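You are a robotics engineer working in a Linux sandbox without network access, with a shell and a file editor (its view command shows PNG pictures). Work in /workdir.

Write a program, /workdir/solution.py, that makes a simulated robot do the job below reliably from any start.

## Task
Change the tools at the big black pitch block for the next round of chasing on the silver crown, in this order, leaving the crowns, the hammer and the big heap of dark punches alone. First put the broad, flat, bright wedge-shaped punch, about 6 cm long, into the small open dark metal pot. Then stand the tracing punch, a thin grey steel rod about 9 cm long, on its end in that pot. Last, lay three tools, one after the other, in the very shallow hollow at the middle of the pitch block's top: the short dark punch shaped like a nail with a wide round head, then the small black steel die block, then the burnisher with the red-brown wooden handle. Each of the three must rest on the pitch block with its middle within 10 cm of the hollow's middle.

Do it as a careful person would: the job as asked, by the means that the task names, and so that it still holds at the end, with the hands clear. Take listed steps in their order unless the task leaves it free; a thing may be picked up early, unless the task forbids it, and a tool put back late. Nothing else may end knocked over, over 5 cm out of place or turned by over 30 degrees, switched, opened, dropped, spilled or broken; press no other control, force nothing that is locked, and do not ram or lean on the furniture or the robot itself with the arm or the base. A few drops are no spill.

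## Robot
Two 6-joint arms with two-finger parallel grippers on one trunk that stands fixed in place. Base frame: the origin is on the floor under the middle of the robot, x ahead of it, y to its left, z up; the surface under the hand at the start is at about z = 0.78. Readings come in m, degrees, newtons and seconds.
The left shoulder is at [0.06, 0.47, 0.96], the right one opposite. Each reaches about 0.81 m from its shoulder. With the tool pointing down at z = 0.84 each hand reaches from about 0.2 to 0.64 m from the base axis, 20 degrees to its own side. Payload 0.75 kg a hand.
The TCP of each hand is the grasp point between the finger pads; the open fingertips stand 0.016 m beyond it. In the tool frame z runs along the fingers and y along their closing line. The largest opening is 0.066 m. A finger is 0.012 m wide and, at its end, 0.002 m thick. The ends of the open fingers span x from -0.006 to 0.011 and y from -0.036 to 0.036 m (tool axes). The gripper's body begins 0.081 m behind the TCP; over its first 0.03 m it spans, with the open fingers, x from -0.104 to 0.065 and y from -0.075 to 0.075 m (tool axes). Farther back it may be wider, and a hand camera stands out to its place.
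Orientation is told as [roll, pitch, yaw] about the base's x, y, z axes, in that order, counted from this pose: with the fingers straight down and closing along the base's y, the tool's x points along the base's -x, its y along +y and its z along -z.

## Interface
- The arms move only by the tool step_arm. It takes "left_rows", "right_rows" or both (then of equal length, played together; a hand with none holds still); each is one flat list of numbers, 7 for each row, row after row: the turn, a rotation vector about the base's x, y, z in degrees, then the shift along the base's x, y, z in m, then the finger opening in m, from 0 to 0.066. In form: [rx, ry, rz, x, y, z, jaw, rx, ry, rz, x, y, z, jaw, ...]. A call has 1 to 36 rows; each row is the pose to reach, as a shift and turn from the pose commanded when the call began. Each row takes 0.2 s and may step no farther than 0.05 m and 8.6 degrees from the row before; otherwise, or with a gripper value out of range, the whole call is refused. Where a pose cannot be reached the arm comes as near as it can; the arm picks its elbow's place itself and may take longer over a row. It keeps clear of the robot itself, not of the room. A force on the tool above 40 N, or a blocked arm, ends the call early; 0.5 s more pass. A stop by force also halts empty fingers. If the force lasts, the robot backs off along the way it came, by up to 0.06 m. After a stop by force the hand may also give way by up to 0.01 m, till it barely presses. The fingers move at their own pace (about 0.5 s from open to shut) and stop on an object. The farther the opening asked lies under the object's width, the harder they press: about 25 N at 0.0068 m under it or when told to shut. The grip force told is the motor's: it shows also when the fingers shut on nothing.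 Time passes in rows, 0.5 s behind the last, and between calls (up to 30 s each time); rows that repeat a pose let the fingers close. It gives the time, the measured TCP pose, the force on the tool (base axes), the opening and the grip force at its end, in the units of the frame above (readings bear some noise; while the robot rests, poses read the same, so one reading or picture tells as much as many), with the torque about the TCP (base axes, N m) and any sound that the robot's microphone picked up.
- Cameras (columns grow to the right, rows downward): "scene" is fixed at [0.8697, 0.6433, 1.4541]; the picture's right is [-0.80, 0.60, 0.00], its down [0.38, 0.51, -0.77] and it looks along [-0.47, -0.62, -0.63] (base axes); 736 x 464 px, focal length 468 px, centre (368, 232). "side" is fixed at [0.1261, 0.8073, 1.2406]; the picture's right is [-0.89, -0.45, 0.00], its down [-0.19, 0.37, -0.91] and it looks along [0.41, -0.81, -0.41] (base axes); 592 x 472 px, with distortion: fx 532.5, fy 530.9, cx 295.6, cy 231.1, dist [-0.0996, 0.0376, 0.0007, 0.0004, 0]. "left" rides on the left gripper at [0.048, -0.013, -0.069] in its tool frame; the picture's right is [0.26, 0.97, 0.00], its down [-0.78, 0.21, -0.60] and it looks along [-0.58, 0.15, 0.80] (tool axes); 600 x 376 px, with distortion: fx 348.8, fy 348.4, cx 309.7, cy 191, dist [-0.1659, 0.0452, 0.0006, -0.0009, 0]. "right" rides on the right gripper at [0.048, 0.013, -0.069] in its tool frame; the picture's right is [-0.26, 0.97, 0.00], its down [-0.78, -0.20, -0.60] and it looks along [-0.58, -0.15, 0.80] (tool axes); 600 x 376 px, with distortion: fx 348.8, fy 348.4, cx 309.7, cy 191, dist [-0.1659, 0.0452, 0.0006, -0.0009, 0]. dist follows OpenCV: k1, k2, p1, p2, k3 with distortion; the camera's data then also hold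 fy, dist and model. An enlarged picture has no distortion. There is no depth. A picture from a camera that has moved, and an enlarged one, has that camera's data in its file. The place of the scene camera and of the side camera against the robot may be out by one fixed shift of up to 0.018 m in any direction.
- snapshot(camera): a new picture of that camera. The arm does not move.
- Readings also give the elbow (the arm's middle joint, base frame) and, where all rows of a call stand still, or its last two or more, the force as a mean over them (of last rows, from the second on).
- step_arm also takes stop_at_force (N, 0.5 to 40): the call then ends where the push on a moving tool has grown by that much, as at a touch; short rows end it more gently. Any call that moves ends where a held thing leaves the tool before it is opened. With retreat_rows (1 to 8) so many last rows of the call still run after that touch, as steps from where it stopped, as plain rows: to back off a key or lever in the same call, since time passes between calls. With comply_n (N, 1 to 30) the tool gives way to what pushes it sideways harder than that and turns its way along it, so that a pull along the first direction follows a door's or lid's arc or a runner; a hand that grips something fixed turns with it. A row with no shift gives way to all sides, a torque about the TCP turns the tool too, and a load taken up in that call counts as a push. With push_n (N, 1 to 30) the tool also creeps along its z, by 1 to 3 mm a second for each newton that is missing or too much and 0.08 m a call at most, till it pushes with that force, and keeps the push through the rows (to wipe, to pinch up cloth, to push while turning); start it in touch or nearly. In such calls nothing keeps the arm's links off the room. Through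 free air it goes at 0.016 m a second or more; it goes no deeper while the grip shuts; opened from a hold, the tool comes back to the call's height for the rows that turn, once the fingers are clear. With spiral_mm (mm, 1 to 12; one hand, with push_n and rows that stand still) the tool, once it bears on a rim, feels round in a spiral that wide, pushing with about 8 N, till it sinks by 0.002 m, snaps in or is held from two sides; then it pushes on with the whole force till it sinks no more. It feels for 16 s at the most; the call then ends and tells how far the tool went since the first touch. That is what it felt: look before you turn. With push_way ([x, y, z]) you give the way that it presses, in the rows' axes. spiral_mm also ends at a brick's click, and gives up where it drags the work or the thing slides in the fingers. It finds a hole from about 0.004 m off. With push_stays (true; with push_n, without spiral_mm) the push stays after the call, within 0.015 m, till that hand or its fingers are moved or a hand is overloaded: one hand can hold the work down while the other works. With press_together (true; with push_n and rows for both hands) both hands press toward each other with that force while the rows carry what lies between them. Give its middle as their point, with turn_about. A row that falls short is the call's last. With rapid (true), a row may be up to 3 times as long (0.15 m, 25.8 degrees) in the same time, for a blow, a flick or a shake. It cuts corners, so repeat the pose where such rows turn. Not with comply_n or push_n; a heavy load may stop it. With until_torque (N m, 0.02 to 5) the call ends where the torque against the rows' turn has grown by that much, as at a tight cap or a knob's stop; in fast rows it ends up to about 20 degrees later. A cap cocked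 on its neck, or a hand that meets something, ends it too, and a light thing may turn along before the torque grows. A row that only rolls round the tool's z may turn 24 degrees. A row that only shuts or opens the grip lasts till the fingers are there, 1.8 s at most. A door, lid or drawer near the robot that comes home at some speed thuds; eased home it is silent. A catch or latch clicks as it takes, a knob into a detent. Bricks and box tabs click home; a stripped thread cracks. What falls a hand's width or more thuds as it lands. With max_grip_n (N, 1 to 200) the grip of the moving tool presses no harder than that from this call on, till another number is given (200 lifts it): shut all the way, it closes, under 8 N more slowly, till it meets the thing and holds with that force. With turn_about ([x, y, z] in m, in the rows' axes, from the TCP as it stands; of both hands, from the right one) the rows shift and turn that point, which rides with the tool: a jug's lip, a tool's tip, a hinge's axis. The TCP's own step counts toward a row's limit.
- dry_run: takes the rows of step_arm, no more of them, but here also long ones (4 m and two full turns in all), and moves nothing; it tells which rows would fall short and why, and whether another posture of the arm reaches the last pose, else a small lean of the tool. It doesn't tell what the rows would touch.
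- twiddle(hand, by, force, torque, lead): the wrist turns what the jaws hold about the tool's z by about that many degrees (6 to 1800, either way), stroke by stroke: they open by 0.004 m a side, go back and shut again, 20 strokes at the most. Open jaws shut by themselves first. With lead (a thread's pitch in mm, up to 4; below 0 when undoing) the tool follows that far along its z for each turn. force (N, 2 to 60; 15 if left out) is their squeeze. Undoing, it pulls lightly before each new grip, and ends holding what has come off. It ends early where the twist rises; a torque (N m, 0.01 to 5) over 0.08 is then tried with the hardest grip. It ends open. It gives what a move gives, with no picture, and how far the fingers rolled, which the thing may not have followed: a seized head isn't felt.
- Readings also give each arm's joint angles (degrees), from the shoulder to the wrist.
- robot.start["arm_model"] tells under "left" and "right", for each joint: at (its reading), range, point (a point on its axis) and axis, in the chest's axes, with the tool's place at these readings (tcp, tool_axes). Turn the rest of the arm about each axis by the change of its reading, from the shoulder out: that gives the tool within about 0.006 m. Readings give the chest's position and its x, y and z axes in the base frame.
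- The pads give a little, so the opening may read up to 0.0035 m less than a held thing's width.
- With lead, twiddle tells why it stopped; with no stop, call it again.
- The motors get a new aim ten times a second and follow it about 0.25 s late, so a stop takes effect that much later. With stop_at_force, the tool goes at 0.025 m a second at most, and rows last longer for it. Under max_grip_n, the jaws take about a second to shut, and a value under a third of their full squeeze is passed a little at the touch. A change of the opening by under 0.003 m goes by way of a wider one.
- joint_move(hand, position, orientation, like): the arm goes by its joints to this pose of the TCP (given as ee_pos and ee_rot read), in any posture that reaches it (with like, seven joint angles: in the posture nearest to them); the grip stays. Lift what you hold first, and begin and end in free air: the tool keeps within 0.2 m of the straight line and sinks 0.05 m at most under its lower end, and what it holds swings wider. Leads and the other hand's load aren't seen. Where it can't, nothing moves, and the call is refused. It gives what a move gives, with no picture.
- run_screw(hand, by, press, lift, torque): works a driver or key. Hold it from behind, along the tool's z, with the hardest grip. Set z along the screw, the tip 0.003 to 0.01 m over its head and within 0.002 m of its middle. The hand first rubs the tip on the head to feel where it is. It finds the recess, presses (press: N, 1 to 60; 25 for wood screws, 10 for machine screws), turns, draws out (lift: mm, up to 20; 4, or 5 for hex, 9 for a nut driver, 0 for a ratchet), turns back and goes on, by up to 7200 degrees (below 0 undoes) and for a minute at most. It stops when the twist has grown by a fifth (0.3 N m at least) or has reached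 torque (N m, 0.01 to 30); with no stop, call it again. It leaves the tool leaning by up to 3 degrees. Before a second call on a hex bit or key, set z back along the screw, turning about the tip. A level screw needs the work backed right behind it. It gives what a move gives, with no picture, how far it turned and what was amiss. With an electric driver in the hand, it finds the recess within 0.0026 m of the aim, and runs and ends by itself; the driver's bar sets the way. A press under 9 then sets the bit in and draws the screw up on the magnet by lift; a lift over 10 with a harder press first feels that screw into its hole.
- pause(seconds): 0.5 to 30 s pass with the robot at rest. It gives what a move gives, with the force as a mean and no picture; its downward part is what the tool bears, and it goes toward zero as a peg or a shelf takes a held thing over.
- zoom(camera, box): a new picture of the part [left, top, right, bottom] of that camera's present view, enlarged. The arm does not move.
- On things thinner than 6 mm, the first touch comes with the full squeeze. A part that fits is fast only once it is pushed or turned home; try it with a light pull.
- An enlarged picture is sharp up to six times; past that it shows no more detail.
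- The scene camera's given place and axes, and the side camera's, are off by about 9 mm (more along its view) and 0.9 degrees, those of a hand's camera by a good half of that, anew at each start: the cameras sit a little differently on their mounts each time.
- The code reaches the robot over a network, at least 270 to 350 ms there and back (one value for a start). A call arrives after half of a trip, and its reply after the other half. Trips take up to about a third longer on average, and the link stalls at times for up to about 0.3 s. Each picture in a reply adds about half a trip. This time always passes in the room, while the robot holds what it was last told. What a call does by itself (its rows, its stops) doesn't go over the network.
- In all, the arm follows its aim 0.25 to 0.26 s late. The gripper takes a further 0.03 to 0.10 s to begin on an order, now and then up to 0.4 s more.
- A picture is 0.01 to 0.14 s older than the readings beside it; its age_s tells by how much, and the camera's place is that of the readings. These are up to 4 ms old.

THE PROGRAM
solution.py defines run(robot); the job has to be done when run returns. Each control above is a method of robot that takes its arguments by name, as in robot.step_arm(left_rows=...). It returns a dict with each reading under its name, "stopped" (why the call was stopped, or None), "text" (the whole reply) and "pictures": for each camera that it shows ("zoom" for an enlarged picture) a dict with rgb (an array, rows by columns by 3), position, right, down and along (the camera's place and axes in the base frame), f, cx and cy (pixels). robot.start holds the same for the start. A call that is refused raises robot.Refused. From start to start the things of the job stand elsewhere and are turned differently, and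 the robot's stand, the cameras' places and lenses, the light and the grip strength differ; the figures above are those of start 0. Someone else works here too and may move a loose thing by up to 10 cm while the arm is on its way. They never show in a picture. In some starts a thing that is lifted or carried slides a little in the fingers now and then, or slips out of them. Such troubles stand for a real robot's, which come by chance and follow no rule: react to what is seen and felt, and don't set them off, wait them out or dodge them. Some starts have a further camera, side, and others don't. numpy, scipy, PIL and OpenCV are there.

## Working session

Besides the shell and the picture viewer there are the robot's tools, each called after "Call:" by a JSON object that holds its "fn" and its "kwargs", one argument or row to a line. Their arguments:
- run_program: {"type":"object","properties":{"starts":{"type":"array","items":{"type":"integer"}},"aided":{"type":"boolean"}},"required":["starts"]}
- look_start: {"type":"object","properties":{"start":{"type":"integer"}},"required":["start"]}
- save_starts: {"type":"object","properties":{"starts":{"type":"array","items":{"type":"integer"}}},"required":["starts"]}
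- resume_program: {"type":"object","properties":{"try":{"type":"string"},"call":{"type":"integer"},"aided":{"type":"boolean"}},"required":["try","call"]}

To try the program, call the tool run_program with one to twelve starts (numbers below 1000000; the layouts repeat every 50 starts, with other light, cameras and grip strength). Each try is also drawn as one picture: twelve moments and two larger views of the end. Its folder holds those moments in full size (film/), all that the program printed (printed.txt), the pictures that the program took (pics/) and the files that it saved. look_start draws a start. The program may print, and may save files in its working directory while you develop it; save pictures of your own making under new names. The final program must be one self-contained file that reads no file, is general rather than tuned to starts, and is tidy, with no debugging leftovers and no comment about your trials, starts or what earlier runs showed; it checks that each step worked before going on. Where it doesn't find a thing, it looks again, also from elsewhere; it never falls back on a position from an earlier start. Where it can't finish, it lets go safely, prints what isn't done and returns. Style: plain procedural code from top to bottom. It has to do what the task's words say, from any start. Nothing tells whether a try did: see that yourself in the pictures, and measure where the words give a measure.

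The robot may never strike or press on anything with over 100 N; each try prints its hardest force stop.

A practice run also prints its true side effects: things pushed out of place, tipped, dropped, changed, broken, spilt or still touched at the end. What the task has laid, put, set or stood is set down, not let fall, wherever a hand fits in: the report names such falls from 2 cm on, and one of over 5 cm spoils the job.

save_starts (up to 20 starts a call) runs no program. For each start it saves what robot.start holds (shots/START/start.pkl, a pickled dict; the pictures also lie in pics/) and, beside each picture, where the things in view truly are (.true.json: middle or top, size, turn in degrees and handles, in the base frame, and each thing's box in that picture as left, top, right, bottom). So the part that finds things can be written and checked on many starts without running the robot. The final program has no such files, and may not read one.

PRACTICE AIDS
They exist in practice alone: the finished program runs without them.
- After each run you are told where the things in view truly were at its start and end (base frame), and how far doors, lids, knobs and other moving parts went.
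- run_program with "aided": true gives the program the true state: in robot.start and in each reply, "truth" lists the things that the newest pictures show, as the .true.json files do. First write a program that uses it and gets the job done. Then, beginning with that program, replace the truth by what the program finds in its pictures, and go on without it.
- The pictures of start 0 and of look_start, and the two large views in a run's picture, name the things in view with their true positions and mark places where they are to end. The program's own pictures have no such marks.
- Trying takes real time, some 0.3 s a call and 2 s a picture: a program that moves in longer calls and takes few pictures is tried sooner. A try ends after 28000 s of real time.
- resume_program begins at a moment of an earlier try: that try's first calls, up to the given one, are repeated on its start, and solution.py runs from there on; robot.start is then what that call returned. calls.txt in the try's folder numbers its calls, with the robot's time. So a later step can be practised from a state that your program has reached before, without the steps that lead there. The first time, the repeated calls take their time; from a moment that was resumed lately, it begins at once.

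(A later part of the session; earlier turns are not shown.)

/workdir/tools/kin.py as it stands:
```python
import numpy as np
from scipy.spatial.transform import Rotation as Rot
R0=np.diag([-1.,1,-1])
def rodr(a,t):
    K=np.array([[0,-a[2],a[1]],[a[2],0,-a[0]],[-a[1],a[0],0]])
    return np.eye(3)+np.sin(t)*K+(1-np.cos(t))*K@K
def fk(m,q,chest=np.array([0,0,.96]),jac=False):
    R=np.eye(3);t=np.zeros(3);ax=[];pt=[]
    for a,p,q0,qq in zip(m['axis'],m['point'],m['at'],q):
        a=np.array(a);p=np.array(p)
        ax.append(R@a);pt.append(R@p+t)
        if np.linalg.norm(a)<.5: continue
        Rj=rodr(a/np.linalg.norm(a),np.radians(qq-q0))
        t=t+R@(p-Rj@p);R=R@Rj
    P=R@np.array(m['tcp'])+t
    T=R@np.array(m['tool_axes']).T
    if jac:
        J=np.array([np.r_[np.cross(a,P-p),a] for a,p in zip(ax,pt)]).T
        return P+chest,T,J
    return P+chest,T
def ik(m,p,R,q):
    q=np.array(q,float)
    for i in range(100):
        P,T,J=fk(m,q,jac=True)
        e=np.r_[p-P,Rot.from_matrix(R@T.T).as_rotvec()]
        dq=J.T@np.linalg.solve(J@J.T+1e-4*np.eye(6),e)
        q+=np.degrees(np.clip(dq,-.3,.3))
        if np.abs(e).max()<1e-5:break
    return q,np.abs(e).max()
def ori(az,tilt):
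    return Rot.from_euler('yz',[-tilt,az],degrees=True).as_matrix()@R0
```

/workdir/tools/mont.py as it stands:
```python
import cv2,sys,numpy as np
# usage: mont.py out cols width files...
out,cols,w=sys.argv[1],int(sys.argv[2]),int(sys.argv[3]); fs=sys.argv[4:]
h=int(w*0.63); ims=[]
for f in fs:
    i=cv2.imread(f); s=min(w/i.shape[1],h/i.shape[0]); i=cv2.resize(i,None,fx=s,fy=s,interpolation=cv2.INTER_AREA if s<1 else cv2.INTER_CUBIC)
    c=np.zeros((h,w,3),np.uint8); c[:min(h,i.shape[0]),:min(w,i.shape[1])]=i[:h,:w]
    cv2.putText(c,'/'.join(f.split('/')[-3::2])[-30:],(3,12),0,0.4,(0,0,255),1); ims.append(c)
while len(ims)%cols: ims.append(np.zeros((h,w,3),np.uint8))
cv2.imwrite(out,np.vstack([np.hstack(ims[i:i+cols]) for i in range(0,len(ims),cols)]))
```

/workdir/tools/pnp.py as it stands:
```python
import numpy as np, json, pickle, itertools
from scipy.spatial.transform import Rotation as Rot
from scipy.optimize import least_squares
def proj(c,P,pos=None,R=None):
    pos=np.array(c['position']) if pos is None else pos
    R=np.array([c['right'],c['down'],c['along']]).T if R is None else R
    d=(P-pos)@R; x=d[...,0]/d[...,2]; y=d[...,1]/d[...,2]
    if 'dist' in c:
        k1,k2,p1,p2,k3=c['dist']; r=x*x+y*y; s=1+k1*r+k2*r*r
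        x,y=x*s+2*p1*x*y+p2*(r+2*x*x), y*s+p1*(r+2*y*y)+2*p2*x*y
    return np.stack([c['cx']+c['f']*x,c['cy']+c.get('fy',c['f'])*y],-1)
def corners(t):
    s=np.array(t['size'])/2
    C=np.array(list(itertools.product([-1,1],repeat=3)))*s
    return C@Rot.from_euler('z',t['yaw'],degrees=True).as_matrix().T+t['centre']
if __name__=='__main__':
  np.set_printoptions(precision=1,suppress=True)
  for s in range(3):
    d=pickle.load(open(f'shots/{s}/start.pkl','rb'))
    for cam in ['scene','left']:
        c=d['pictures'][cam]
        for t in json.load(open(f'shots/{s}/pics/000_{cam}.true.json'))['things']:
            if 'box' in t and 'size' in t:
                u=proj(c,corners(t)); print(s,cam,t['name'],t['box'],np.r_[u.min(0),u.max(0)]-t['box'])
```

```bash
cd /workdir; cat > solution.py <<'E'
import numpy as np, cv2, time, pickle
from scipy.spatial.transform import Rotation as Rot
R0=np.diag([-1.,1,-1])
def pose(r,h):
    return np.array(r[h+'_ee_pos']), Rot.from_euler('xyz',r[h+'_ee_rot'],degrees=True).as_matrix()@R0
def run(robot):
    r=robot.start
    T={t['name']:t for t in r['truth'] if 'centre' in t}
    log=[]
    cmd={h:list(pose(r,h)) for h in('left','right')}
    def go(h,p,R,jaw=0.066,**kw):
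        p0,Ra=cmd[h]
        rv=Rot.from_matrix(R@Ra.T).as_rotvec(degrees=True); d=np.array(p)-p0
        n=int(max(np.linalg.norm(rv)/8,np.linalg.norm(d)/0.04))+1
        rows=[]
        for i in range(1,n+1): rows+=list(rv*i/n)+list(d*i/n)+[jaw]
        rows+=rows[-7:]
        r=robot.step_arm(**{h+'_rows':[float(x) for x in rows]},**kw)
        cmd[h]=[np.array(p),R]
        log.append(dict(kind='move',h=h,p=np.array(p),R=R,r={k:v for k,v in r.items() if k!='pictures'}))
        return r
    def snap(c):
        r=robot.snapshot(camera=c)
        log.append(dict(kind='snap',c=c,pic=r['pictures'][c],r={k:v for k,v in r.items() if k!='pictures'}))
    def ori(az,tilt,roll=0):
        return Rot.from_euler('zyz',[roll,-tilt,az],degrees=True).as_matrix()@R0
    go('right',[0.35,-0.40,1.02],ori(0,0))
    mid=np.mean([T[n]['centre'] for n in ['punch pot','doming punch','steel die block']],0)
    rng=np.random.default_rng(1)
    poses=[(0,0,0),(0,-15,0),(0,0,45),(0,0,-45),(0,0,-90),(0,0,90),(0,10,180),(0,30,180),(0,40,180),(0,20,90),(0,20,0),(0,0,0)]
    for az,tilt,roll in poses:
        R=ori(az,tilt,roll)
        look=R@np.array([-0.42,0.1,0.9]); look/=np.linalg.norm(look)
        for dist in (0.33,0.27):
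            campos=mid-look*dist
            p=campos-R@np.array([0.048,-0.013,-0.069])
            if roll==180 and cmd['left'][1][0,0]<0.3 and dist==0.33 and tilt==10: pass
            go('left',p,R); snap('left')
    # small steps for friction
    for base in ([0.36,0.36,0.90],[0.5,0.15,0.93]):
        base=np.array(base); R=ori(-20,0)
        go('left',base+[0,0,.05],R)
        for ax in (2,0,1):
            for k in [0,-1,-2,-3,-4,-3,-2,-1,0,1,2,3,4,5,6,5,4,3,2,1,0]:
                d=np.zeros(3); d[ax]=k*0.005
                go('left',base+d,R)
    pickle.dump(dict(log=log,model=robot.start['arm_model'],truth=robot.start['truth']),open('log.pkl','wb'))
E
```

```text
(no output)
```

Call:
{"fn": "run_program", "kwargs": {
  "starts": [0,3,4],
  "aided": true
}}

```text
start 0: the program ran to its end; ended at 216 s after 177 calls; force stops 4, the hardest at 49 N; side effects: none; picture: runs/003_start0/film.png
truly, at the start (base frame, m): broad punch middle [0.48, 0.08, 0.854], turned -90.0 degrees; punch pot middle [0.586, 0.401, 0.807], turned 0.0 degrees; tracing punch middle [0.44, -0.04, 0.854], turned -90.0 degrees; punch pot top [0.586, 0.401, 0.784], turned 0.0 degrees; doming punch middle [0.51, 0.427, 0.785], turned 22.0 degrees; pitch block hollow top [0.555, 0.022, 0.842], turned 90.0 degrees; steel die block middle [0.343, 0.358, 0.788], turned -91.0 degrees; burnisher middle [0.491, -0.498, 0.788], turned -105.0 degrees; pitch block middle [0.518, 0.023, 0.819], turned 90.0 degrees; middle left upper drawer middle [0.477, -0.175, 0.637], slid to 0.0 (shut 0.0, open 0.34); far left upper drawer middle [0.477, 0.395, 0.637], slid to 0.0 (shut 0.0, open 0.34); scale tare button middle [0.594, 0.535, 0.799], slid to -0.0 (shut 0.0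, open 0.002)
truly, at the end (base frame, m): broad punch middle [0.48, 0.08, 0.854], turned -90.0 degrees; punch pot middle [0.586, 0.401, 0.807], turned 0.0 degrees; tracing punch middle [0.44, -0.04, 0.854], turned -90.0 degrees; punch pot top [0.586, 0.401, 0.784], turned 0.0 degrees; doming punch middle [0.51, 0.427, 0.785], turned 22.0 degrees; pitch block hollow top [0.555, 0.022, 0.842], turned 90.0 degrees; steel die block middle [0.343, 0.358, 0.788], turned -91.0 degrees; burnisher middle [0.491, -0.498, 0.788], turned -105.0 degrees; far left upper drawer middle [0.477, 0.395, 0.637], slid to 0.0 (shut 0.0, open 0.34); scale tare button middle [0.594, 0.535, 0.799], slid to -0.0 (shut 0.0, open 0.002); pitch block middle [0.518, 0.023, 0.819], turned 90.0 degrees; scale middle [0.68, 0.59, 0.789], turned -90.0 degrees; far left lower drawer middle [0.477, 0.395, 0.5], slid to 0.0 (shut 0.0, open 0.34); finished hollow crown middle [0.88, 0.36, 0.841], turned -90.0 degrees; felt buff middle [0.86, 0.475, 0.797], turned -20.0 degrees
truly, parts that move: middle left upper drawer slides from 0 (shut) to 340 (open) mm: 0 at the start, 0 to 0 on the way, 0 at the end; far left upper drawer slides from 0 (shut) to 340 (open) mm: 0 at the start, 0 to 0 on the way, 0 at the end; scale tare button slides from 0 (shut) to 2 (open) mm: -0 at the start, -0 to -0 on the way, -0 at the end; far left lower drawer slides from 0 (shut) to 340 (open) mm: 0 at the start, 0 to 0 on the way, 0 at the end

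start 3: the program ran to its end; ended at 226 s after 177 calls; force stops 2, the hardest at 45 N; side effects: none; picture: runs/003_start3/film.png
truly, at the start (base frame, m): broad punch middle [0.48, 0.03, 0.854], turned -90.0 degrees; punch pot middle [0.684, 0.313, 0.807], turned -24.0 degrees; tracing punch middle [0.44, -0.09, 0.854], turned -90.0 degrees; punch pot top [0.684, 0.313, 0.784], turned -24.0 degrees; doming punch middle [0.54, 0.295, 0.785], turned 1.0 degrees; pitch block hollow top [0.555, -0.028, 0.842], turned 90.0 degrees; steel die block middle [0.393, 0.368, 0.788], turned 154.0 degrees; burnisher middle [0.668, -0.369, 0.788], turned -19.0 degrees; pitch block middle [0.518, -0.027, 0.819], turned 90.0 degrees; scale tare button middle [0.594, 0.485, 0.799], slid to -0.0 (shut 0.0, open 0.002); middle left upper drawer middle [0.477, -0.225, 0.637], slid to 0.0 (shut 0.0, open 0.34)
truly, at the end (base frame, m): broad punch middle [0.48, 0.03, 0.854], turned -90.0 degrees; punch pot middle [0.684, 0.313, 0.807], turned -24.0 degrees; tracing punch middle [0.44, -0.09, 0.854], turned -90.0 degrees; punch pot top [0.684, 0.313, 0.784], turned -24.0 degrees; doming punch middle [0.54, 0.295, 0.785], turned 1.0 degrees; pitch block hollow top [0.555, -0.028, 0.842], turned 90.0 degrees; steel die block middle [0.393, 0.368, 0.788], turned 154.0 degrees; burnisher middle [0.668, -0.369, 0.788], turned -19.0 degrees; pitch block middle [0.518, -0.027, 0.819], turned 90.0 degrees; finished hollow crown middle [0.88, 0.31, 0.841], turned -90.0 degrees; silver crown middle [0.93, 0.11, 0.853], turned -90.0 degrees; silver offering plate middle [0.93, 0.11, 0.788], turned -90.0 degrees; scale tare button middle [0.594, 0.485, 0.799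], slid to -0.0 (shut 0.0, open 0.002); felt buff middle [0.86, 0.425, 0.797], turned -20.0 degrees; scale middle [0.68, 0.54, 0.789], turned -90.0 degrees
truly, parts that move: scale tare button slides from 0 (shut) to 2 (open) mm: -0 at the start, -0 to -0 on the way, -0 at the end; middle left upper drawer slides from 0 (shut) to 340 (open) mm: 0 at the start, 0 to 0 on the way, 0 at the end

start 4: the program ran to its end; ended at 230 s after 177 calls; force stops 0; side effects: pitch block is still touched; picture: runs/003_start4/film.png
truly, at the start (base frame, m): broad punch middle [0.48, 0.03, 0.854], turned -90.0 degrees; punch pot middle [0.701, 0.291, 0.807], turned 27.0 degrees; tracing punch middle [0.44, -0.09, 0.854], turned -90.0 degrees; punch pot top [0.701, 0.291, 0.784], turned 27.0 degrees; doming punch middle [0.506, 0.283, 0.785], turned -100.0 degrees; pitch block hollow top [0.555, -0.028, 0.842], turned 90.0 degrees; steel die block middle [0.364, 0.267, 0.788], turned 19.0 degrees; burnisher middle [0.498, -0.54, 0.788], turned -143.0 degrees; pitch block middle [0.518, -0.027, 0.819], turned 90.0 degrees; silver offcut middle [0.544, 0.005, 0.843], turned 90.0 degrees; middle left upper drawer middle [0.477, -0.225, 0.637], slid to 0.0 (shut 0.0, open 0.34); scale tare button middle [0.594, 0.485, 0.799], slid to -0.0 (shut 0.0, open 0.002)
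truly, at the end (base frame, m): broad punch middle [0.48, 0.03, 0.854], turned -90.0 degrees; punch pot middle [0.701, 0.291, 0.807], turned 27.0 degrees; tracing punch middle [0.44, -0.09, 0.854], turned -90.0 degrees; punch pot top [0.701, 0.291, 0.784], turned 27.0 degrees; doming punch middle [0.506, 0.283, 0.785], turned -100.0 degrees; pitch block hollow top [0.555, -0.028, 0.842], turned 90.0 degrees; steel die block middle [0.364, 0.267, 0.788], turned 19.0 degrees; burnisher middle [0.498, -0.54, 0.788], turned -143.0 degrees; pitch block middle [0.518, -0.027, 0.819], turned 90.0 degrees; finished hollow crown middle [0.88, 0.31, 0.841], turned -90.0 degrees; silver crown middle [0.93, 0.11, 0.853], turned -90.0 degrees; scale tare button middle [0.594, 0.485, 0.799], slid to -0.0 (shut 0.0, open 0.002); silver offering plate middle [0.93, 0.11, 0.788], turned -90.0 degrees; felt buff middle [0.86, 0.425, 0.797], turned -20.0 degrees; scale middle [0.68, 0.54, 0.789], turned -90.0 degrees
truly, parts that move: middle left upper drawer slides from 0 (shut) to 340 (open) mm: 0 at the start, 0 to 0 on the way, 0 at the end; scale tare button slides from 0 (shut) to 2 (open) mm: -0 at the start, -0 to -0 on the way, -0 at the end
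```

```bash
cd /workdir; ls runs runs/*start3
```

```text
runs:
002_start0
003_start0
003_start3
003_start4

runs/003_start3:
calls.txt
film
film.png
log.pkl
pics
printed.txt
solution.py
```

```bash
cd /workdir; cat > tools/an1.py <<'E'
import sys;sys.path.insert(0,'tools')
from kin import *
import pickle
np.set_printoptions(precision=1,suppress=True,linewidth=200)
D=pickle.load(open(sys.argv[1]+'/log.pkl','rb'));m=D['model']['left']
qp=np.array(m['at']);I=[0,1,3,4,5,6]
mv=[l for l in D['log'] if l['kind']=='move' and l['h']=='left']
for i,l in enumerate(mv):
    r=l['r'];q=np.array(r['left_joint angles'])
    qc,e=ik(m,l['p'],l['R'],q)
    if int(sys.argv[2])<=i<int(sys.argv[3]) or r['stopped']:
        print(i,'q',q[I],'dq',(q-qp)[I],'err',(q-qc)[I],'pos',(np.array(r['left_ee_pos'])-l['p'])*1000,'F',r['left_ft_force'],r['stopped'] or '', 'UNREACH' if e>1e-3 else '')
    qp=q
E
python3 tools/an1.py runs/003_start4 0 48; python3 tools/an1.py runs/003_start0 0 0;  python3 tools/an1.py runs/003_start3 0 0
```

```text
0 q [29.3 12.8 80.7  0.  86.8 29.2] dq [-12.5   0.7  -1.    0.   -0.  -12.5] err [-0.1 -0.8  1.2 -0.  -0.2 -0.1] pos [-4.1  2.2 -0.1] F [-13.4, 7.4, -3.8]  
1 q [27.1 17.8 82.4  0.  79.1 26.9] dq [-2.2  5.   1.7  0.  -7.7 -2.3] err [ 0.  -0.9  0.1 -0.   0.1 -0.1] pos [-1.   0.8  6.5] F [3.2, -2.7, 7.4]  
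2 q [ 23.1  40.1  34.6   6.9 118.8  25.7] dq [ -4.   22.3 -47.8   6.9  39.7  -1.2] err [-0.2 -1.   1.8  0.1 -1.  -0.2] pos [-0.7  1.6  0. ] F [-28.6, 11.5, -12.5]  
3 q [ 22.1  40.3  46.    6.3 107.9  23.4] dq [ -1.    0.2  11.4  -0.6 -10.9  -2.3] err [-0.2  0.4 -0.4  0.4  0.3  0.1] pos [ 0.7  0.  -1.7] F [16.6, -7.8, 6.4]  
4 q [33.  29.9 56.5 -0.4 95.1 77.7] dq [ 10.9 -10.4  10.5  -6.7 -12.8  54.3] err [ 0.1  1.8 -0.6 -0.4  0.3 -0.2] pos [  2.2  -0.7 -12.5] F [21.9, -14.1, 7.1]  
5 q [30.2 29.5 66.7 -0.4 84.7 75.1] dq [ -2.8  -0.4  10.2   0.  -10.4  -2.6] err [ 0.3  1.3 -0.6 -0.4  0.2  0.2] pos [ 1.  -1.5 -8.1] F [17.0, -10.6, 3.9]  
6 q [ 19.5  11.4  83.7   1.   86.1 -25.4] dq [ -10.7  -18.1   17.     1.4    1.4 -100.5] err [-0.4  1.4 -0.8  1.   0.6 -0.3] pos [ 2.4 -1.  -5.9] F [12.4, -4.1, 1.5]  
7 q [ 20.1  16.1  85.1   1.   78.9 -25.3] dq [ 0.6  4.7  1.4  0.  -7.2  0.1] err [-0.5 -0.3 -0.6  1.   1.1 -0.9] pos [-0.2  1.1  6.1] F [2.1, -0.3, 5.5]  
8 q [ 12.2  19.9  69.8   1.   91.6 -77.8] dq [ -7.9   3.8 -15.3   0.   12.7 -52.5] err [-0.4  0.8 -1.5  1.   2.  -0.3] pos [-0.9 -0.5  1.5] F [-20.5, 4.6, -9.5]  
9 q [ 14.9  22.8  74.9   1.   83.1 -75.5] dq [ 2.7  2.9  5.1  0.  -8.5  2.3] err [-0.5  0.2 -1.5  1.   2.  -0.9] pos [-0.7  1.2  5.9] F [5.2, -0.4, 6.5]  
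10 q [ 29.1  49.9  19.   -1.1 111.3 100. ] dq [ 14.2  27.1 -55.9  -2.1  28.2 175.5] err [ -1.    3.4   0.   -1.1   3.2 -20.1] pos [-4.3 17.3 -6.2] F [-18.4, 10.3, -6.6]  UNREACH
11 q [27.  39.4 52.3 -1.1 90.4 98.5] dq [ -2.1 -10.5  33.3   0.  -20.9  -1.5] err [ -1.1  -1.8   7.5  -1.1  -3.6 -19.6] pos [ -4.5  17.9 -22.1] F [27.8, -13.8, 4.1]  
12 q [ 18.5  33.4  51.5  -3.2  89.7 175.2] dq [-8.5 -6.  -0.8 -2.1 -0.7 76.7] err [ -1.    0.7   3.9   0.1  -0.5 -24. ] pos [ -5.   11.8 -28.9] F [-3.5, 0.6, -10.5]  
13 q [ 18.4  31.4  59.3  -3.   83.7 175.3] dq [-0.1 -2.   7.8  0.2 -6.   0.1] err [ -2.4   2.7  -6.1   0.7   7.2 -26. ] pos [ 4.6 18.9  5.9] F [25.9, -8.7, 5.4]  
14 q [ 18.7  27.5  64.4  -3.7  80.3 175.3] dq [ 0.3 -3.9  5.1 -0.7 -3.4  0. ] err [ -8.6  24.9 -32.1  12.6  25.5 -38.3] pos [ 66.7  15.4 -45.3] F [24.2, -7.8, 5.4]  
15 q [ 18.8  27.9  71.6  -3.5  70.4 175.3] dq [ 0.1  0.4  7.2  0.2 -9.9  0. ] err [ -9.   21.2 -31.3  15.8  25.5 -43.1] pos [ 66.4  17.6 -25.8] F [6.0, -1.3, 6.4]  
16 q [ 18.8  27.9  71.7  -3.5  70.3 175.3] dq [ 0.   0.   0.1  0.  -0.1  0. ] err [-14.5  35.2 -42.1  27.8  27.5 -55.4] pos [113.1  11.7 -76.1] F [3.4, -1.0, 6.1]  
17 q [ 18.8  33.8  72.9  -3.5  63.3 175.5] dq [ 0.   5.9  1.2  0.  -7.   0.2] err [-13.9  34.  -44.7  35.5  29.7 -64.6] pos [111.4  12.3 -75.3] F [3.8, -1.1, 4.9]  
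18 q [ 38.6  61.5  19.3 -34.7 102.7 102.3] dq [ 19.8  27.7 -53.6 -31.2  39.4 -73.2] err [ -1.2  45.7 -60.6 -21.2  33.5 -30.6] pos [110.8  11.7 -81.5] F [-18.1, 15.1, -3.2]  
19 q [ 36.1  59.6  37.1 -34.2  89.8 107.9] dq [ -2.5  -1.9  17.8   0.5 -12.9   5.6] err [ -0.1  42.9 -51.8 -20.6  31.  -23.7] pos [ 108.1   11.2 -100.4] F [30.3, -23.4, -2.8]  
20 q [ 37.8  12.8 123.  -82.2  28.2  84.3] dq [  1.7 -46.8  85.9 -48.  -61.6 -23.6] err [ -4.3  18.5   7.9 -66.3 -28.4  35. ] pos [110.6   9.7 -87.8] F [10.3, -10.7, -5.1]  
21 q [ 32.8  21.  118.6 -95.1  24.7  94.4] dq [ -5.    8.2  -4.4 -12.9  -3.5  10.1] err [ -3.8  18.4   4.6 -79.3 -23.5  48.8] pos [106.8  13.1 -78.4] F [-11.9, 6.2, 4.5]  
22 q [ 27.3  19.9  91.  -18.3  46.2  13. ] dq [ -5.5  -1.1 -27.6  76.8  21.5 -81.4] err [ -2.1   6.3  11.5 -18.3 -40.8 -16.3] pos [108.8  11.9 -84.1] F [-12.9, 5.2, -4.4]  
23 q [ 25.4  27.   89.9 -19.2  40.1  13.3] dq [-1.9  7.1 -1.1 -0.9 -6.1  0.3] err [ -1.7   8.3   7.6 -19.2 -38.9 -13.7] pos [106.4  10.8 -80.2] F [-14.6, 6.3, 1.0]  
24 q [ 12.3   9.9 122.4   8.8  21.4 -39.7] dq [-13.1 -17.1  32.5  28.  -18.7 -53. ] err [ -7.8  13.3   6.9   8.8 -46.5 -39.8] pos [109.1   9.1 -85.1] F [14.5, -3.0, -2.9]  
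25 q [ 12.3  15.5 124.8  16.1  11.9 -47.2] dq [ 0.   5.6  2.4  7.3 -9.5 -7.5] err [ -7.8  14.4   3.9  16.1 -46.1 -47.3] pos [111.7   8.6 -73.4] F [4.6, -0.4, 7.4]  
26 q [ 12.3  16.4 124.8  17.5  11.  -48.7] dq [ 0.   0.9  0.   1.4 -0.9 -1.5] err [ -7.8  14.8   3.4  17.5 -46.  -48.8] pos [111.8   8.2 -73.9] F [3.4, -1.2, 6.9]  
27 q [ 12.3  17.2 124.9  18.9  10.2 -50.2] dq [ 0.   0.8  0.1  1.4 -0.8 -1.5] err [ -7.8  15.    3.1  18.9 -45.8 -50.3] pos [112.4   8.4 -73.1] F [3.5, -1.2, 5.5]  
28 q [ 12.3  17.9 125.1  20.9   9.3 -52.1] dq [ 0.   0.7  0.2  2.  -0.9 -1.9] err [ -7.8  15.2   2.8  20.9 -45.7 -52.2] pos [111.6   8.4 -73.2] F [4.5, -0.3, 5.3]  
29 q [ 12.3  18.8 125.2  23.3   8.5 -54.6] dq [ 0.   0.9  0.1  2.4 -0.8 -2.5] err [ -7.8  15.5   2.5  23.3 -45.5 -54.7] pos [111.5   8.5 -73.1] F [3.5, 0.4, 6.0]  
30 q [ 12.3  18.8 125.2  21.4   8.7 -52.3] dq [ 0.   0.   0.  -1.9  0.2  2.3] err [ -7.8  16.1   2.9  21.4 -46.3 -52.4] pos [111.    9.3 -79. ] F [3.2, -1.1, -2.1]  
31 q [ 12.3  18.6 125.2  19.3   9.6 -50.2] dq [ 0.  -0.2  0.  -2.1  0.9  2.1] err [ -7.8  16.4   3.4  19.3 -46.4 -50.3] pos [108.3   9.8 -84.3] F [4.9, -1.8, -6.6]  
32 q [ 12.3  18.1 125.2  18.   10.4 -49.2] dq [ 0.  -0.5  0.  -1.3  0.8  1. ] err [ -7.8  16.5   3.8  18.  -46.6 -49.3] pos [106.8  10.1 -87. ] F [9.2, -2.6, -9.4]  
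33 q [ 12.2  17.4 125.2  16.8  11.3 -48. ] dq [-0.1 -0.7  0.  -1.2  0.9  1.2] err [ -7.9  16.3   4.3  16.8 -46.7 -48.1] pos [105.6  10.6 -88.3] F [4.6, -1.6, -10.3]  
34 q [ 12.1  16.5 125.2  15.5  12.3 -46.9] dq [-0.1 -0.9  0.  -1.3  1.   1.1] err [ -8.   15.9   4.7  15.5 -46.7 -47. ] pos [105.1  11.4 -88.2] F [1.6, -1.1, -10.1]  
35 q [ 12.1  15.7 125.2  14.4  13.3 -45.6] dq [ 0.  -0.8  0.  -1.1  1.   1.3] err [ -8.   15.6   5.2  14.4 -46.7 -45.7] pos [104.5  11.5 -88.6] F [1.2, -0.6, -9.8]  
36 q [ 12.1  15.  125.   13.5  14.2 -44.7] dq [ 0.  -0.7 -0.2 -0.9  0.9  0.9] err [ -8.   15.4   5.5  13.5 -46.8 -44.8] pos [104.1  11.6 -90. ] F [-3.2, -0.1, -9.8]  
37 q [ 12.1  14.4 124.9  12.8  15.  -44. ] dq [ 0.  -0.6 -0.1 -0.7  0.8  0.7] err [ -8.   15.3   5.9  12.8 -47.  -44.1] pos [103.9  11.8 -90.6] F [-3.5, -0.3, -10.0]  
38 q [ 12.1  13.7 124.5  12.1  15.9 -43.2] dq [ 0.  -0.7 -0.4 -0.7  0.9  0.8] err [ -8.   15.    6.1  12.1 -47.1 -43.3] pos [104.8  11.6 -90.3] F [-2.4, 0.1, -10.3]  
39 q [ 12.1  12.8 124.5  11.4  16.9 -42.5] dq [ 0.  -0.9  0.  -0.7  1.   0.7] err [ -8.   14.6   6.6  11.4 -47.  -42.6] pos [104.1  11.9 -90.3] F [-2.8, -0.2, -10.8]  
40 q [ 12.1  12.8 124.4  11.7  16.6 -42.9] dq [ 0.   0.  -0.1  0.3 -0.3 -0.4] err [ -8.   14.1   6.   11.7 -46.4 -43. ] pos [105.7  11.3 -84.1] F [-2.9, -1.0, -1.5]  
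41 q [ 12.1  12.8 124.4  12.4  15.6 -43.5] dq [ 0.   0.   0.   0.7 -1.  -0.6] err [ -8.   13.7   5.4  12.4 -46.4 -43.6] pos [109.   10.7 -77.5] F [2.2, -0.5, 3.8]  
42 q [ 12.1  13.2 124.4  13.1  14.6 -44.1] dq [ 0.   0.4  0.   0.7 -1.  -0.6] err [ -8.   13.6   4.9  13.1 -46.4 -44.2] pos [111.   10.6 -74.3] F [1.9, 0.1, 6.3]  
43 q [ 12.1  13.8 124.6  13.8  13.7 -44.8] dq [ 0.   0.6  0.2  0.7 -0.9 -0.7] err [ -8.   13.7   4.6  13.8 -46.3 -44.9] pos [111.7  10.3 -72.9] F [4.2, -0.4, 7.0]  
44 q [ 12.1  14.6 124.8  14.8  12.8 -45.9] dq [ 0.   0.8  0.2  1.  -0.9 -1.1] err [ -8.   14.    4.3  14.8 -46.2 -46. ] pos [111.3  10.4 -73.2] F [4.7, 0.0, 6.4]  
45 q [ 12.1  15.5 124.8  16.4  11.8 -47.7] dq [ 0.   0.9  0.   1.6 -1.  -1.8] err [ -8.   14.4   3.9  16.4 -46.2 -47.8] pos [111.6   9.9 -73.4] F [3.8, -0.8, 6.8]  
46 q [ 12.1  15.5 124.9  16.5  11.8 -47.7] dq [0.  0.  0.1 0.1 0.  0. ] err [ -8.   14.4   4.   16.5 -46.2 -47.8] pos [111.2  10.1 -73.8] F [3.4, -1.4, 6.5]  
47 q [ 12.2  15.6 126.   16.6  11.3 -47.6] dq [ 0.1  0.1  1.1  0.1 -0.5  0.1] err [ -8.3  15.3   4.1  16.6 -46.5 -48. ] pos [110.1  10.7 -78.7] F [8.6, -0.8, 1.8]  
27 q [ 18.2  18.5 127.6 -12.4   4.6  -4.8] dq [ 0.   0.   0.2 -3.4 -0.6  2.2] err [ -2.   16.3   5.8 -12.4 -51.4  -4.9] pos [ 97.1 -17.2 -87.2] F [-2.7, 2.0, 3.0] stopped in row 2 (left hand): the force on the tool passed its limit at 40 N (the readings are from after the stop); the commanded pose is now the measured one 
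88 q [ 21.7  17.9 120.4 -14.7  14.8  -1.8] dq [ 3.5  0.9 -7.5 -5.7  8.6  5.9] err [-14.3 -24.7  80.4 -14.7 -82.7 -17.8] pos [ -26.2  168.8 -154. ] F [0.6, -1.0, 6.4] stopped in row 3 (left hand): the force on the tool passed its limit at 46 N (the readings are from after the stop); the commanded pose is now the measured one 
89 q [ 21.7  17.9 121.5 -19.6  12.3   1.6] dq [ 0.   0.   1.1 -4.9 -2.5  3.4] err [-14.3 -23.9  70.7 -19.6 -75.1 -14.4] pos [ -24.9  169.8 -104.6] F [-3.8, 2.3, -1.1] stopped in row 3 (left hand): the force on the tool passed its limit at 49 N (the readings are from after the stop); the commanded pose is now the measured one 
93 q [ 21.6  18.  122.  -23.4  10.5   3.5] dq [-0.1  0.   0.1  0.4 -0.3 -1. ] err [-14.4 -24.3  68.1 -23.4 -73.4 -12.5] pos [-23.1 170.2 -85.2] F [-3.7, 1.8, 0.5] stopped in row 2 (left hand): the force on the tool passed its limit at 41 N (the readings are from after the stop); the commanded pose is now the measured one 
28 q [ 15.5  17.9 126.5   4.8   7.7 -30.3] dq [ 0.  -0.2  0.1 -0.1  0.  -0.3] err [ -4.6  15.2   4.3   4.8 -47.4 -30.4] pos [101.1  -3.7 -78.4] F [-4.6, 1.0, 7.7] stopped in row 2 (left hand): the force on the tool passed its limit at 45 N (the readings are from after the stop); the commanded pose is now the measured one 
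89 q [ 33.   44.7  61.4 -10.9  46.6  -2. ] dq [ 0.1  2.   1.8 -0.8 -4.5  1.6] err [ -3.    2.9  10.6 -10.9 -40.8 -18. ] pos [106.7  -2.6 -57.1] F [5.0, -2.0, 0.8] stopped in row 3 (left hand): the force on the tool passed its limit at 40 N (the readings are from after the stop); the commanded pose is now the measured one 
```

```bash
cd /workdir; python3 -c "
import pickle
D=pickle.load(open('runs/003_start4/log.pkl','rb'))
mv=[l for l in D['log'] if l['kind']=='move' and l['h']=='left']
base=set(mv[0]['r'])
print(base)
for i in range(8,22):
    r=mv[i]['r']; print(i,[ (k,r[k]) for k in r if k not in base], [x for x in r['text'].split('\n') if not x.startswith(('left_','right_','chest','clock'))])
"
```

```text
{'left_joint angles', 'left_ft_force', 'right_ee_rot', 'right_ft_force', 'left_ee_rot', 'right_joint angles', 'chest axes', 'left_grip_width', 'right_finger_force', 'clock', 'left_elbow', 'left_wrist_torque', 'right_wrist_torque', 'right_elbow', "left joints allow a turn about the tool's z of", 'left_ee_pos', 'left_finger_force', 'text', 'right_ee_pos', 'chest position', 'truth', 'stopped', 'right_grip_width'}
8 [] ["left joints allow a turn about the tool's z of: [90.0, -250.0]"]
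9 [] ["left joints allow a turn about the tool's z of: [100.0, -250.0]"]
10 [('left hand out of reach, approached as far as the arm can', 'row 21 (row 21: the arm is stretched; short by 0.004 m and 3.0 degrees)')] ['left hand out of reach, approached as far as the arm can: row 21 (row 21: the arm is stretched; short by 0.004 m and 3.0 degrees)', "left joints allow a turn about the tool's z of: [270.0, -70.0]"]
11 [] ["left joints allow a turn about the tool's z of: [270.0, -70.0]"]
12 [('left hand out of reach, approached as far as the arm can', 'row 12 (row 12: joint 6 at its end (1 is at the shoulder); short by 0.004 m and 4.0 degrees)')] ['left hand out of reach, approached as far as the arm can: row 12 (row 12: joint 6 at its end (1 is at the shoulder); short by 0.004 m and 4.0 degrees)', "left joints allow a turn about the tool's z of: [350.0, 0.0]"]
13 [('left hand out of reach, approached as far as the arm can', 'row 2 (row 2: joint 6 at its end (1 is at the shoulder); short by 0.032 m and 1.0 degrees)')] ['left hand out of reach, approached as far as the arm can: row 2 (row 2: joint 6 at its end (1 is at the shoulder); short by 0.032 m and 1.0 degrees)', "left joints allow a turn about the tool's z of: [350.0, 0.0]"]
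14 [('left hand out of reach, approached as far as the arm can', 'row 1 (row 1: joint 6 at its end (1 is at the shoulder); short by 0.02 m and 4.0 degrees)')] ['left hand out of reach, approached as far as the arm can: row 1 (row 1: joint 6 at its end (1 is at the shoulder); short by 0.02 m and 4.0 degrees)', "left joints allow a turn about the tool's z of: [350.0, 0.0]"]
15 [] ["left joints allow a turn about the tool's z of: [350.0, 0.0]"]
16 [('left hand out of reach, approached as far as the arm can', 'row 1 (row 1: joint 6 at its end (1 is at the shoulder); short by 0.034 m and 5.0 degrees)')] ['left hand out of reach, approached as far as the arm can: row 1 (row 1: joint 6 at its end (1 is at the shoulder); short by 0.034 m and 5.0 degrees)', "left joints allow a turn about the tool's z of: [350.0, 0.0]"]
17 [] ["left joints allow a turn about the tool's z of: [350.0, 0.0]"]
18 [] ["left joints allow a turn about the tool's z of: [270.0, -70.0]"]
19 [] ["left joints allow a turn about the tool's z of: [280.0, -60.0]"]
20 [] ["left joints allow a turn about the tool's z of: [260.0, -90.0]"]
21 [] ["left joints allow a turn about the tool's z of: [270.0, -80.0]"]
```

```bash
cd /workdir; cat > tools/an2.py <<'E'
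import sys;sys.path.insert(0,'tools')
from kin import *
from pnp import *
np.set_printoptions(precision=1,suppress=True,linewidth=200)
def model(t):
    n=t['name'];c=np.array(t['centre']);a=np.linspace(0,2*np.pi,48)
    Rz=Rot.from_euler('z',t['yaw'],degrees=True).as_matrix()
    if n=='punch pot':
        return np.vstack([np.c_[c[0]+.033*np.cos(a),c[1]+.033*np.sin(a),a*0+z] for z in(.78,.835)])
    if n=='steel die block':
        return np.array([[sx*.0112,sy*y,sz*z] for sx in(-1,1) for sy in(-1,1) for sz in(-1,1) for y,z in((.0093,.005),(.0065,.008))])@Rz.T+c
    if n=='doming punch':
        P=np.vstack([np.c_[a*0+x,r*np.cos(a),r*np.sin(a)] for x,r in((-.0125,.0075),(-.0145,.004),(.0145,.0015))])
        return P@Rot.from_euler('y',12,degrees=True).as_matrix().T@Rz.T+c
    if n=='broad punch':
        return np.array([[x,sy*y,sz*z] for sy in(-1,1) for sz in(-1,1) for x,y,z in((-.030,.009,.004),(.031,.009,.0005))])@Rz.T+c
    if n=='tracing punch':
        return np.array([[x,sy*y,sz*z] for sy in(-1,1) for sz in(-1,1) for x,y,z in((-.039,.005,.004),(.04,.003,.001))])@Rz.T+c
def truecam(c,truth):
    H,W=c['rgb'].shape[:2]
    obs=[(model(t),np.array(t['box'],float)) for t in truth if 'box' in t and 'size' in t and 'centre' in t and model(t) is not None and min(t['box'][:2])>3 and t['box'][2]<W-3 and t['box'][3]<H-3]
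    R=np.array([c['right'],c['down'],c['along']]).T
    def f(x):
        Rr=Rot.from_rotvec(x[3:]).as_matrix()@R
        res=[]
        for P,b in obs:
            u=proj(c,P,c['position']+x[:3],Rr); res+=list(np.r_[u.min(0),u.max(0)]-b)
        return np.r_[res,x[:3]/.02,x[3:]/.1]
    s=least_squares(f,np.zeros(6),loss='soft_l1',f_scale=0.7)
    return s.x,len(obs),np.median(np.abs(s.fun[:-6])) if obs else 0,np.abs(s.fun).max()
if __name__=='__main__':
  for run in sys.argv[1:]:
    D=pickle.load(open(run+'/log.pkl','rb'))
    print(run)
    for l in D['log']:
        if l['kind']!='snap':continue
        r=l['r'];c=l['pic']
        x,n,med,mx=truecam(c,r['truth'])
        if n<3: continue
        Rt=Rot.from_euler('xyz',r['left_ee_rot'],degrees=True).as_matrix()@R0
        dR=Rot.from_rotvec(x[3:]).as_matrix()
        tcp=c['position']+x[:3]+dR@(np.array(r['left_ee_pos'])-c['position'])
        print(n,'%.1f %.1f'%(med,mx),'q',np.array(r['left_joint angles'])[[0,1,3,4,5,6]],'dcam',x[:3]*1000,'dtcp',(tcp-r['left_ee_pos'])*1000,'rot',np.degrees(x[3:]),'rot_tool',Rt.T@np.degrees(x[3:]))
E
python3 tools/an2.py runs/003_start*
```

```text
runs/003_start0
runs/003_start3
runs/003_start4
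```

```bash
cd /workdir; python3 -c "
import pickle
D=pickle.load(open('runs/003_start4/log.pkl','rb'))
sn=[l for l in D['log'] if l['kind']=='snap']
print([k for k in sn[0]['r']]); print([k for k in sn[0]['pic']]); print(sn[0]['r']['truth'][:4])
"; ls runs/003_start4/pics | head -20; P=runs/003_start4/pics; python3 tools/mont.py view/m.png 3 480 $(ls $P/*_left.png | sed -n '2,25p' | awk 'NR%2==1')
```

```text
['stopped', 'text', 'taken', 'truth']
['position', 'right', 'down', 'along', 'f', 'cx', 'cy', 'fy', 'dist', 'model', 'age_s', 'rgb']
[{'name': 'broad punch', 'centre': [0.48, 0.03, 0.854], 'size': [0.062, 0.02, 0.009], 'yaw': -90.0, 'tilt': 2, 'foot_top_z': [0.849, 0.859]}, {'name': 'punch pot', 'centre': [0.701, 0.291, 0.807], 'size': [0.066, 0.066, 0.055], 'yaw': 27.0, 'tilt': 0, 'foot_top_z': [0.78, 0.835]}, {'name': 'tracing punch', 'centre': [0.44, -0.09, 0.854], 'size': [0.08, 0.011, 0.009], 'yaw': -90.0, 'tilt': 2, 'foot_top_z': [0.848, 0.86]}, {'name': 'punch pot', 'top': [0.701, 0.291, 0.784], 'size': [0.045, 0.045], 'yaw': 27.0}]
000_left.json
000_left.png
000_right.json
000_right.png
000_scene.json
000_scene.png
000_side.json
000_side.png
003_left.json
003_left.png
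006_left.json
006_left.png
008_left.json
008_left.png
010_left.json
010_left.png
013_left.json
013_left.png
015_left.json
015_left.png
```

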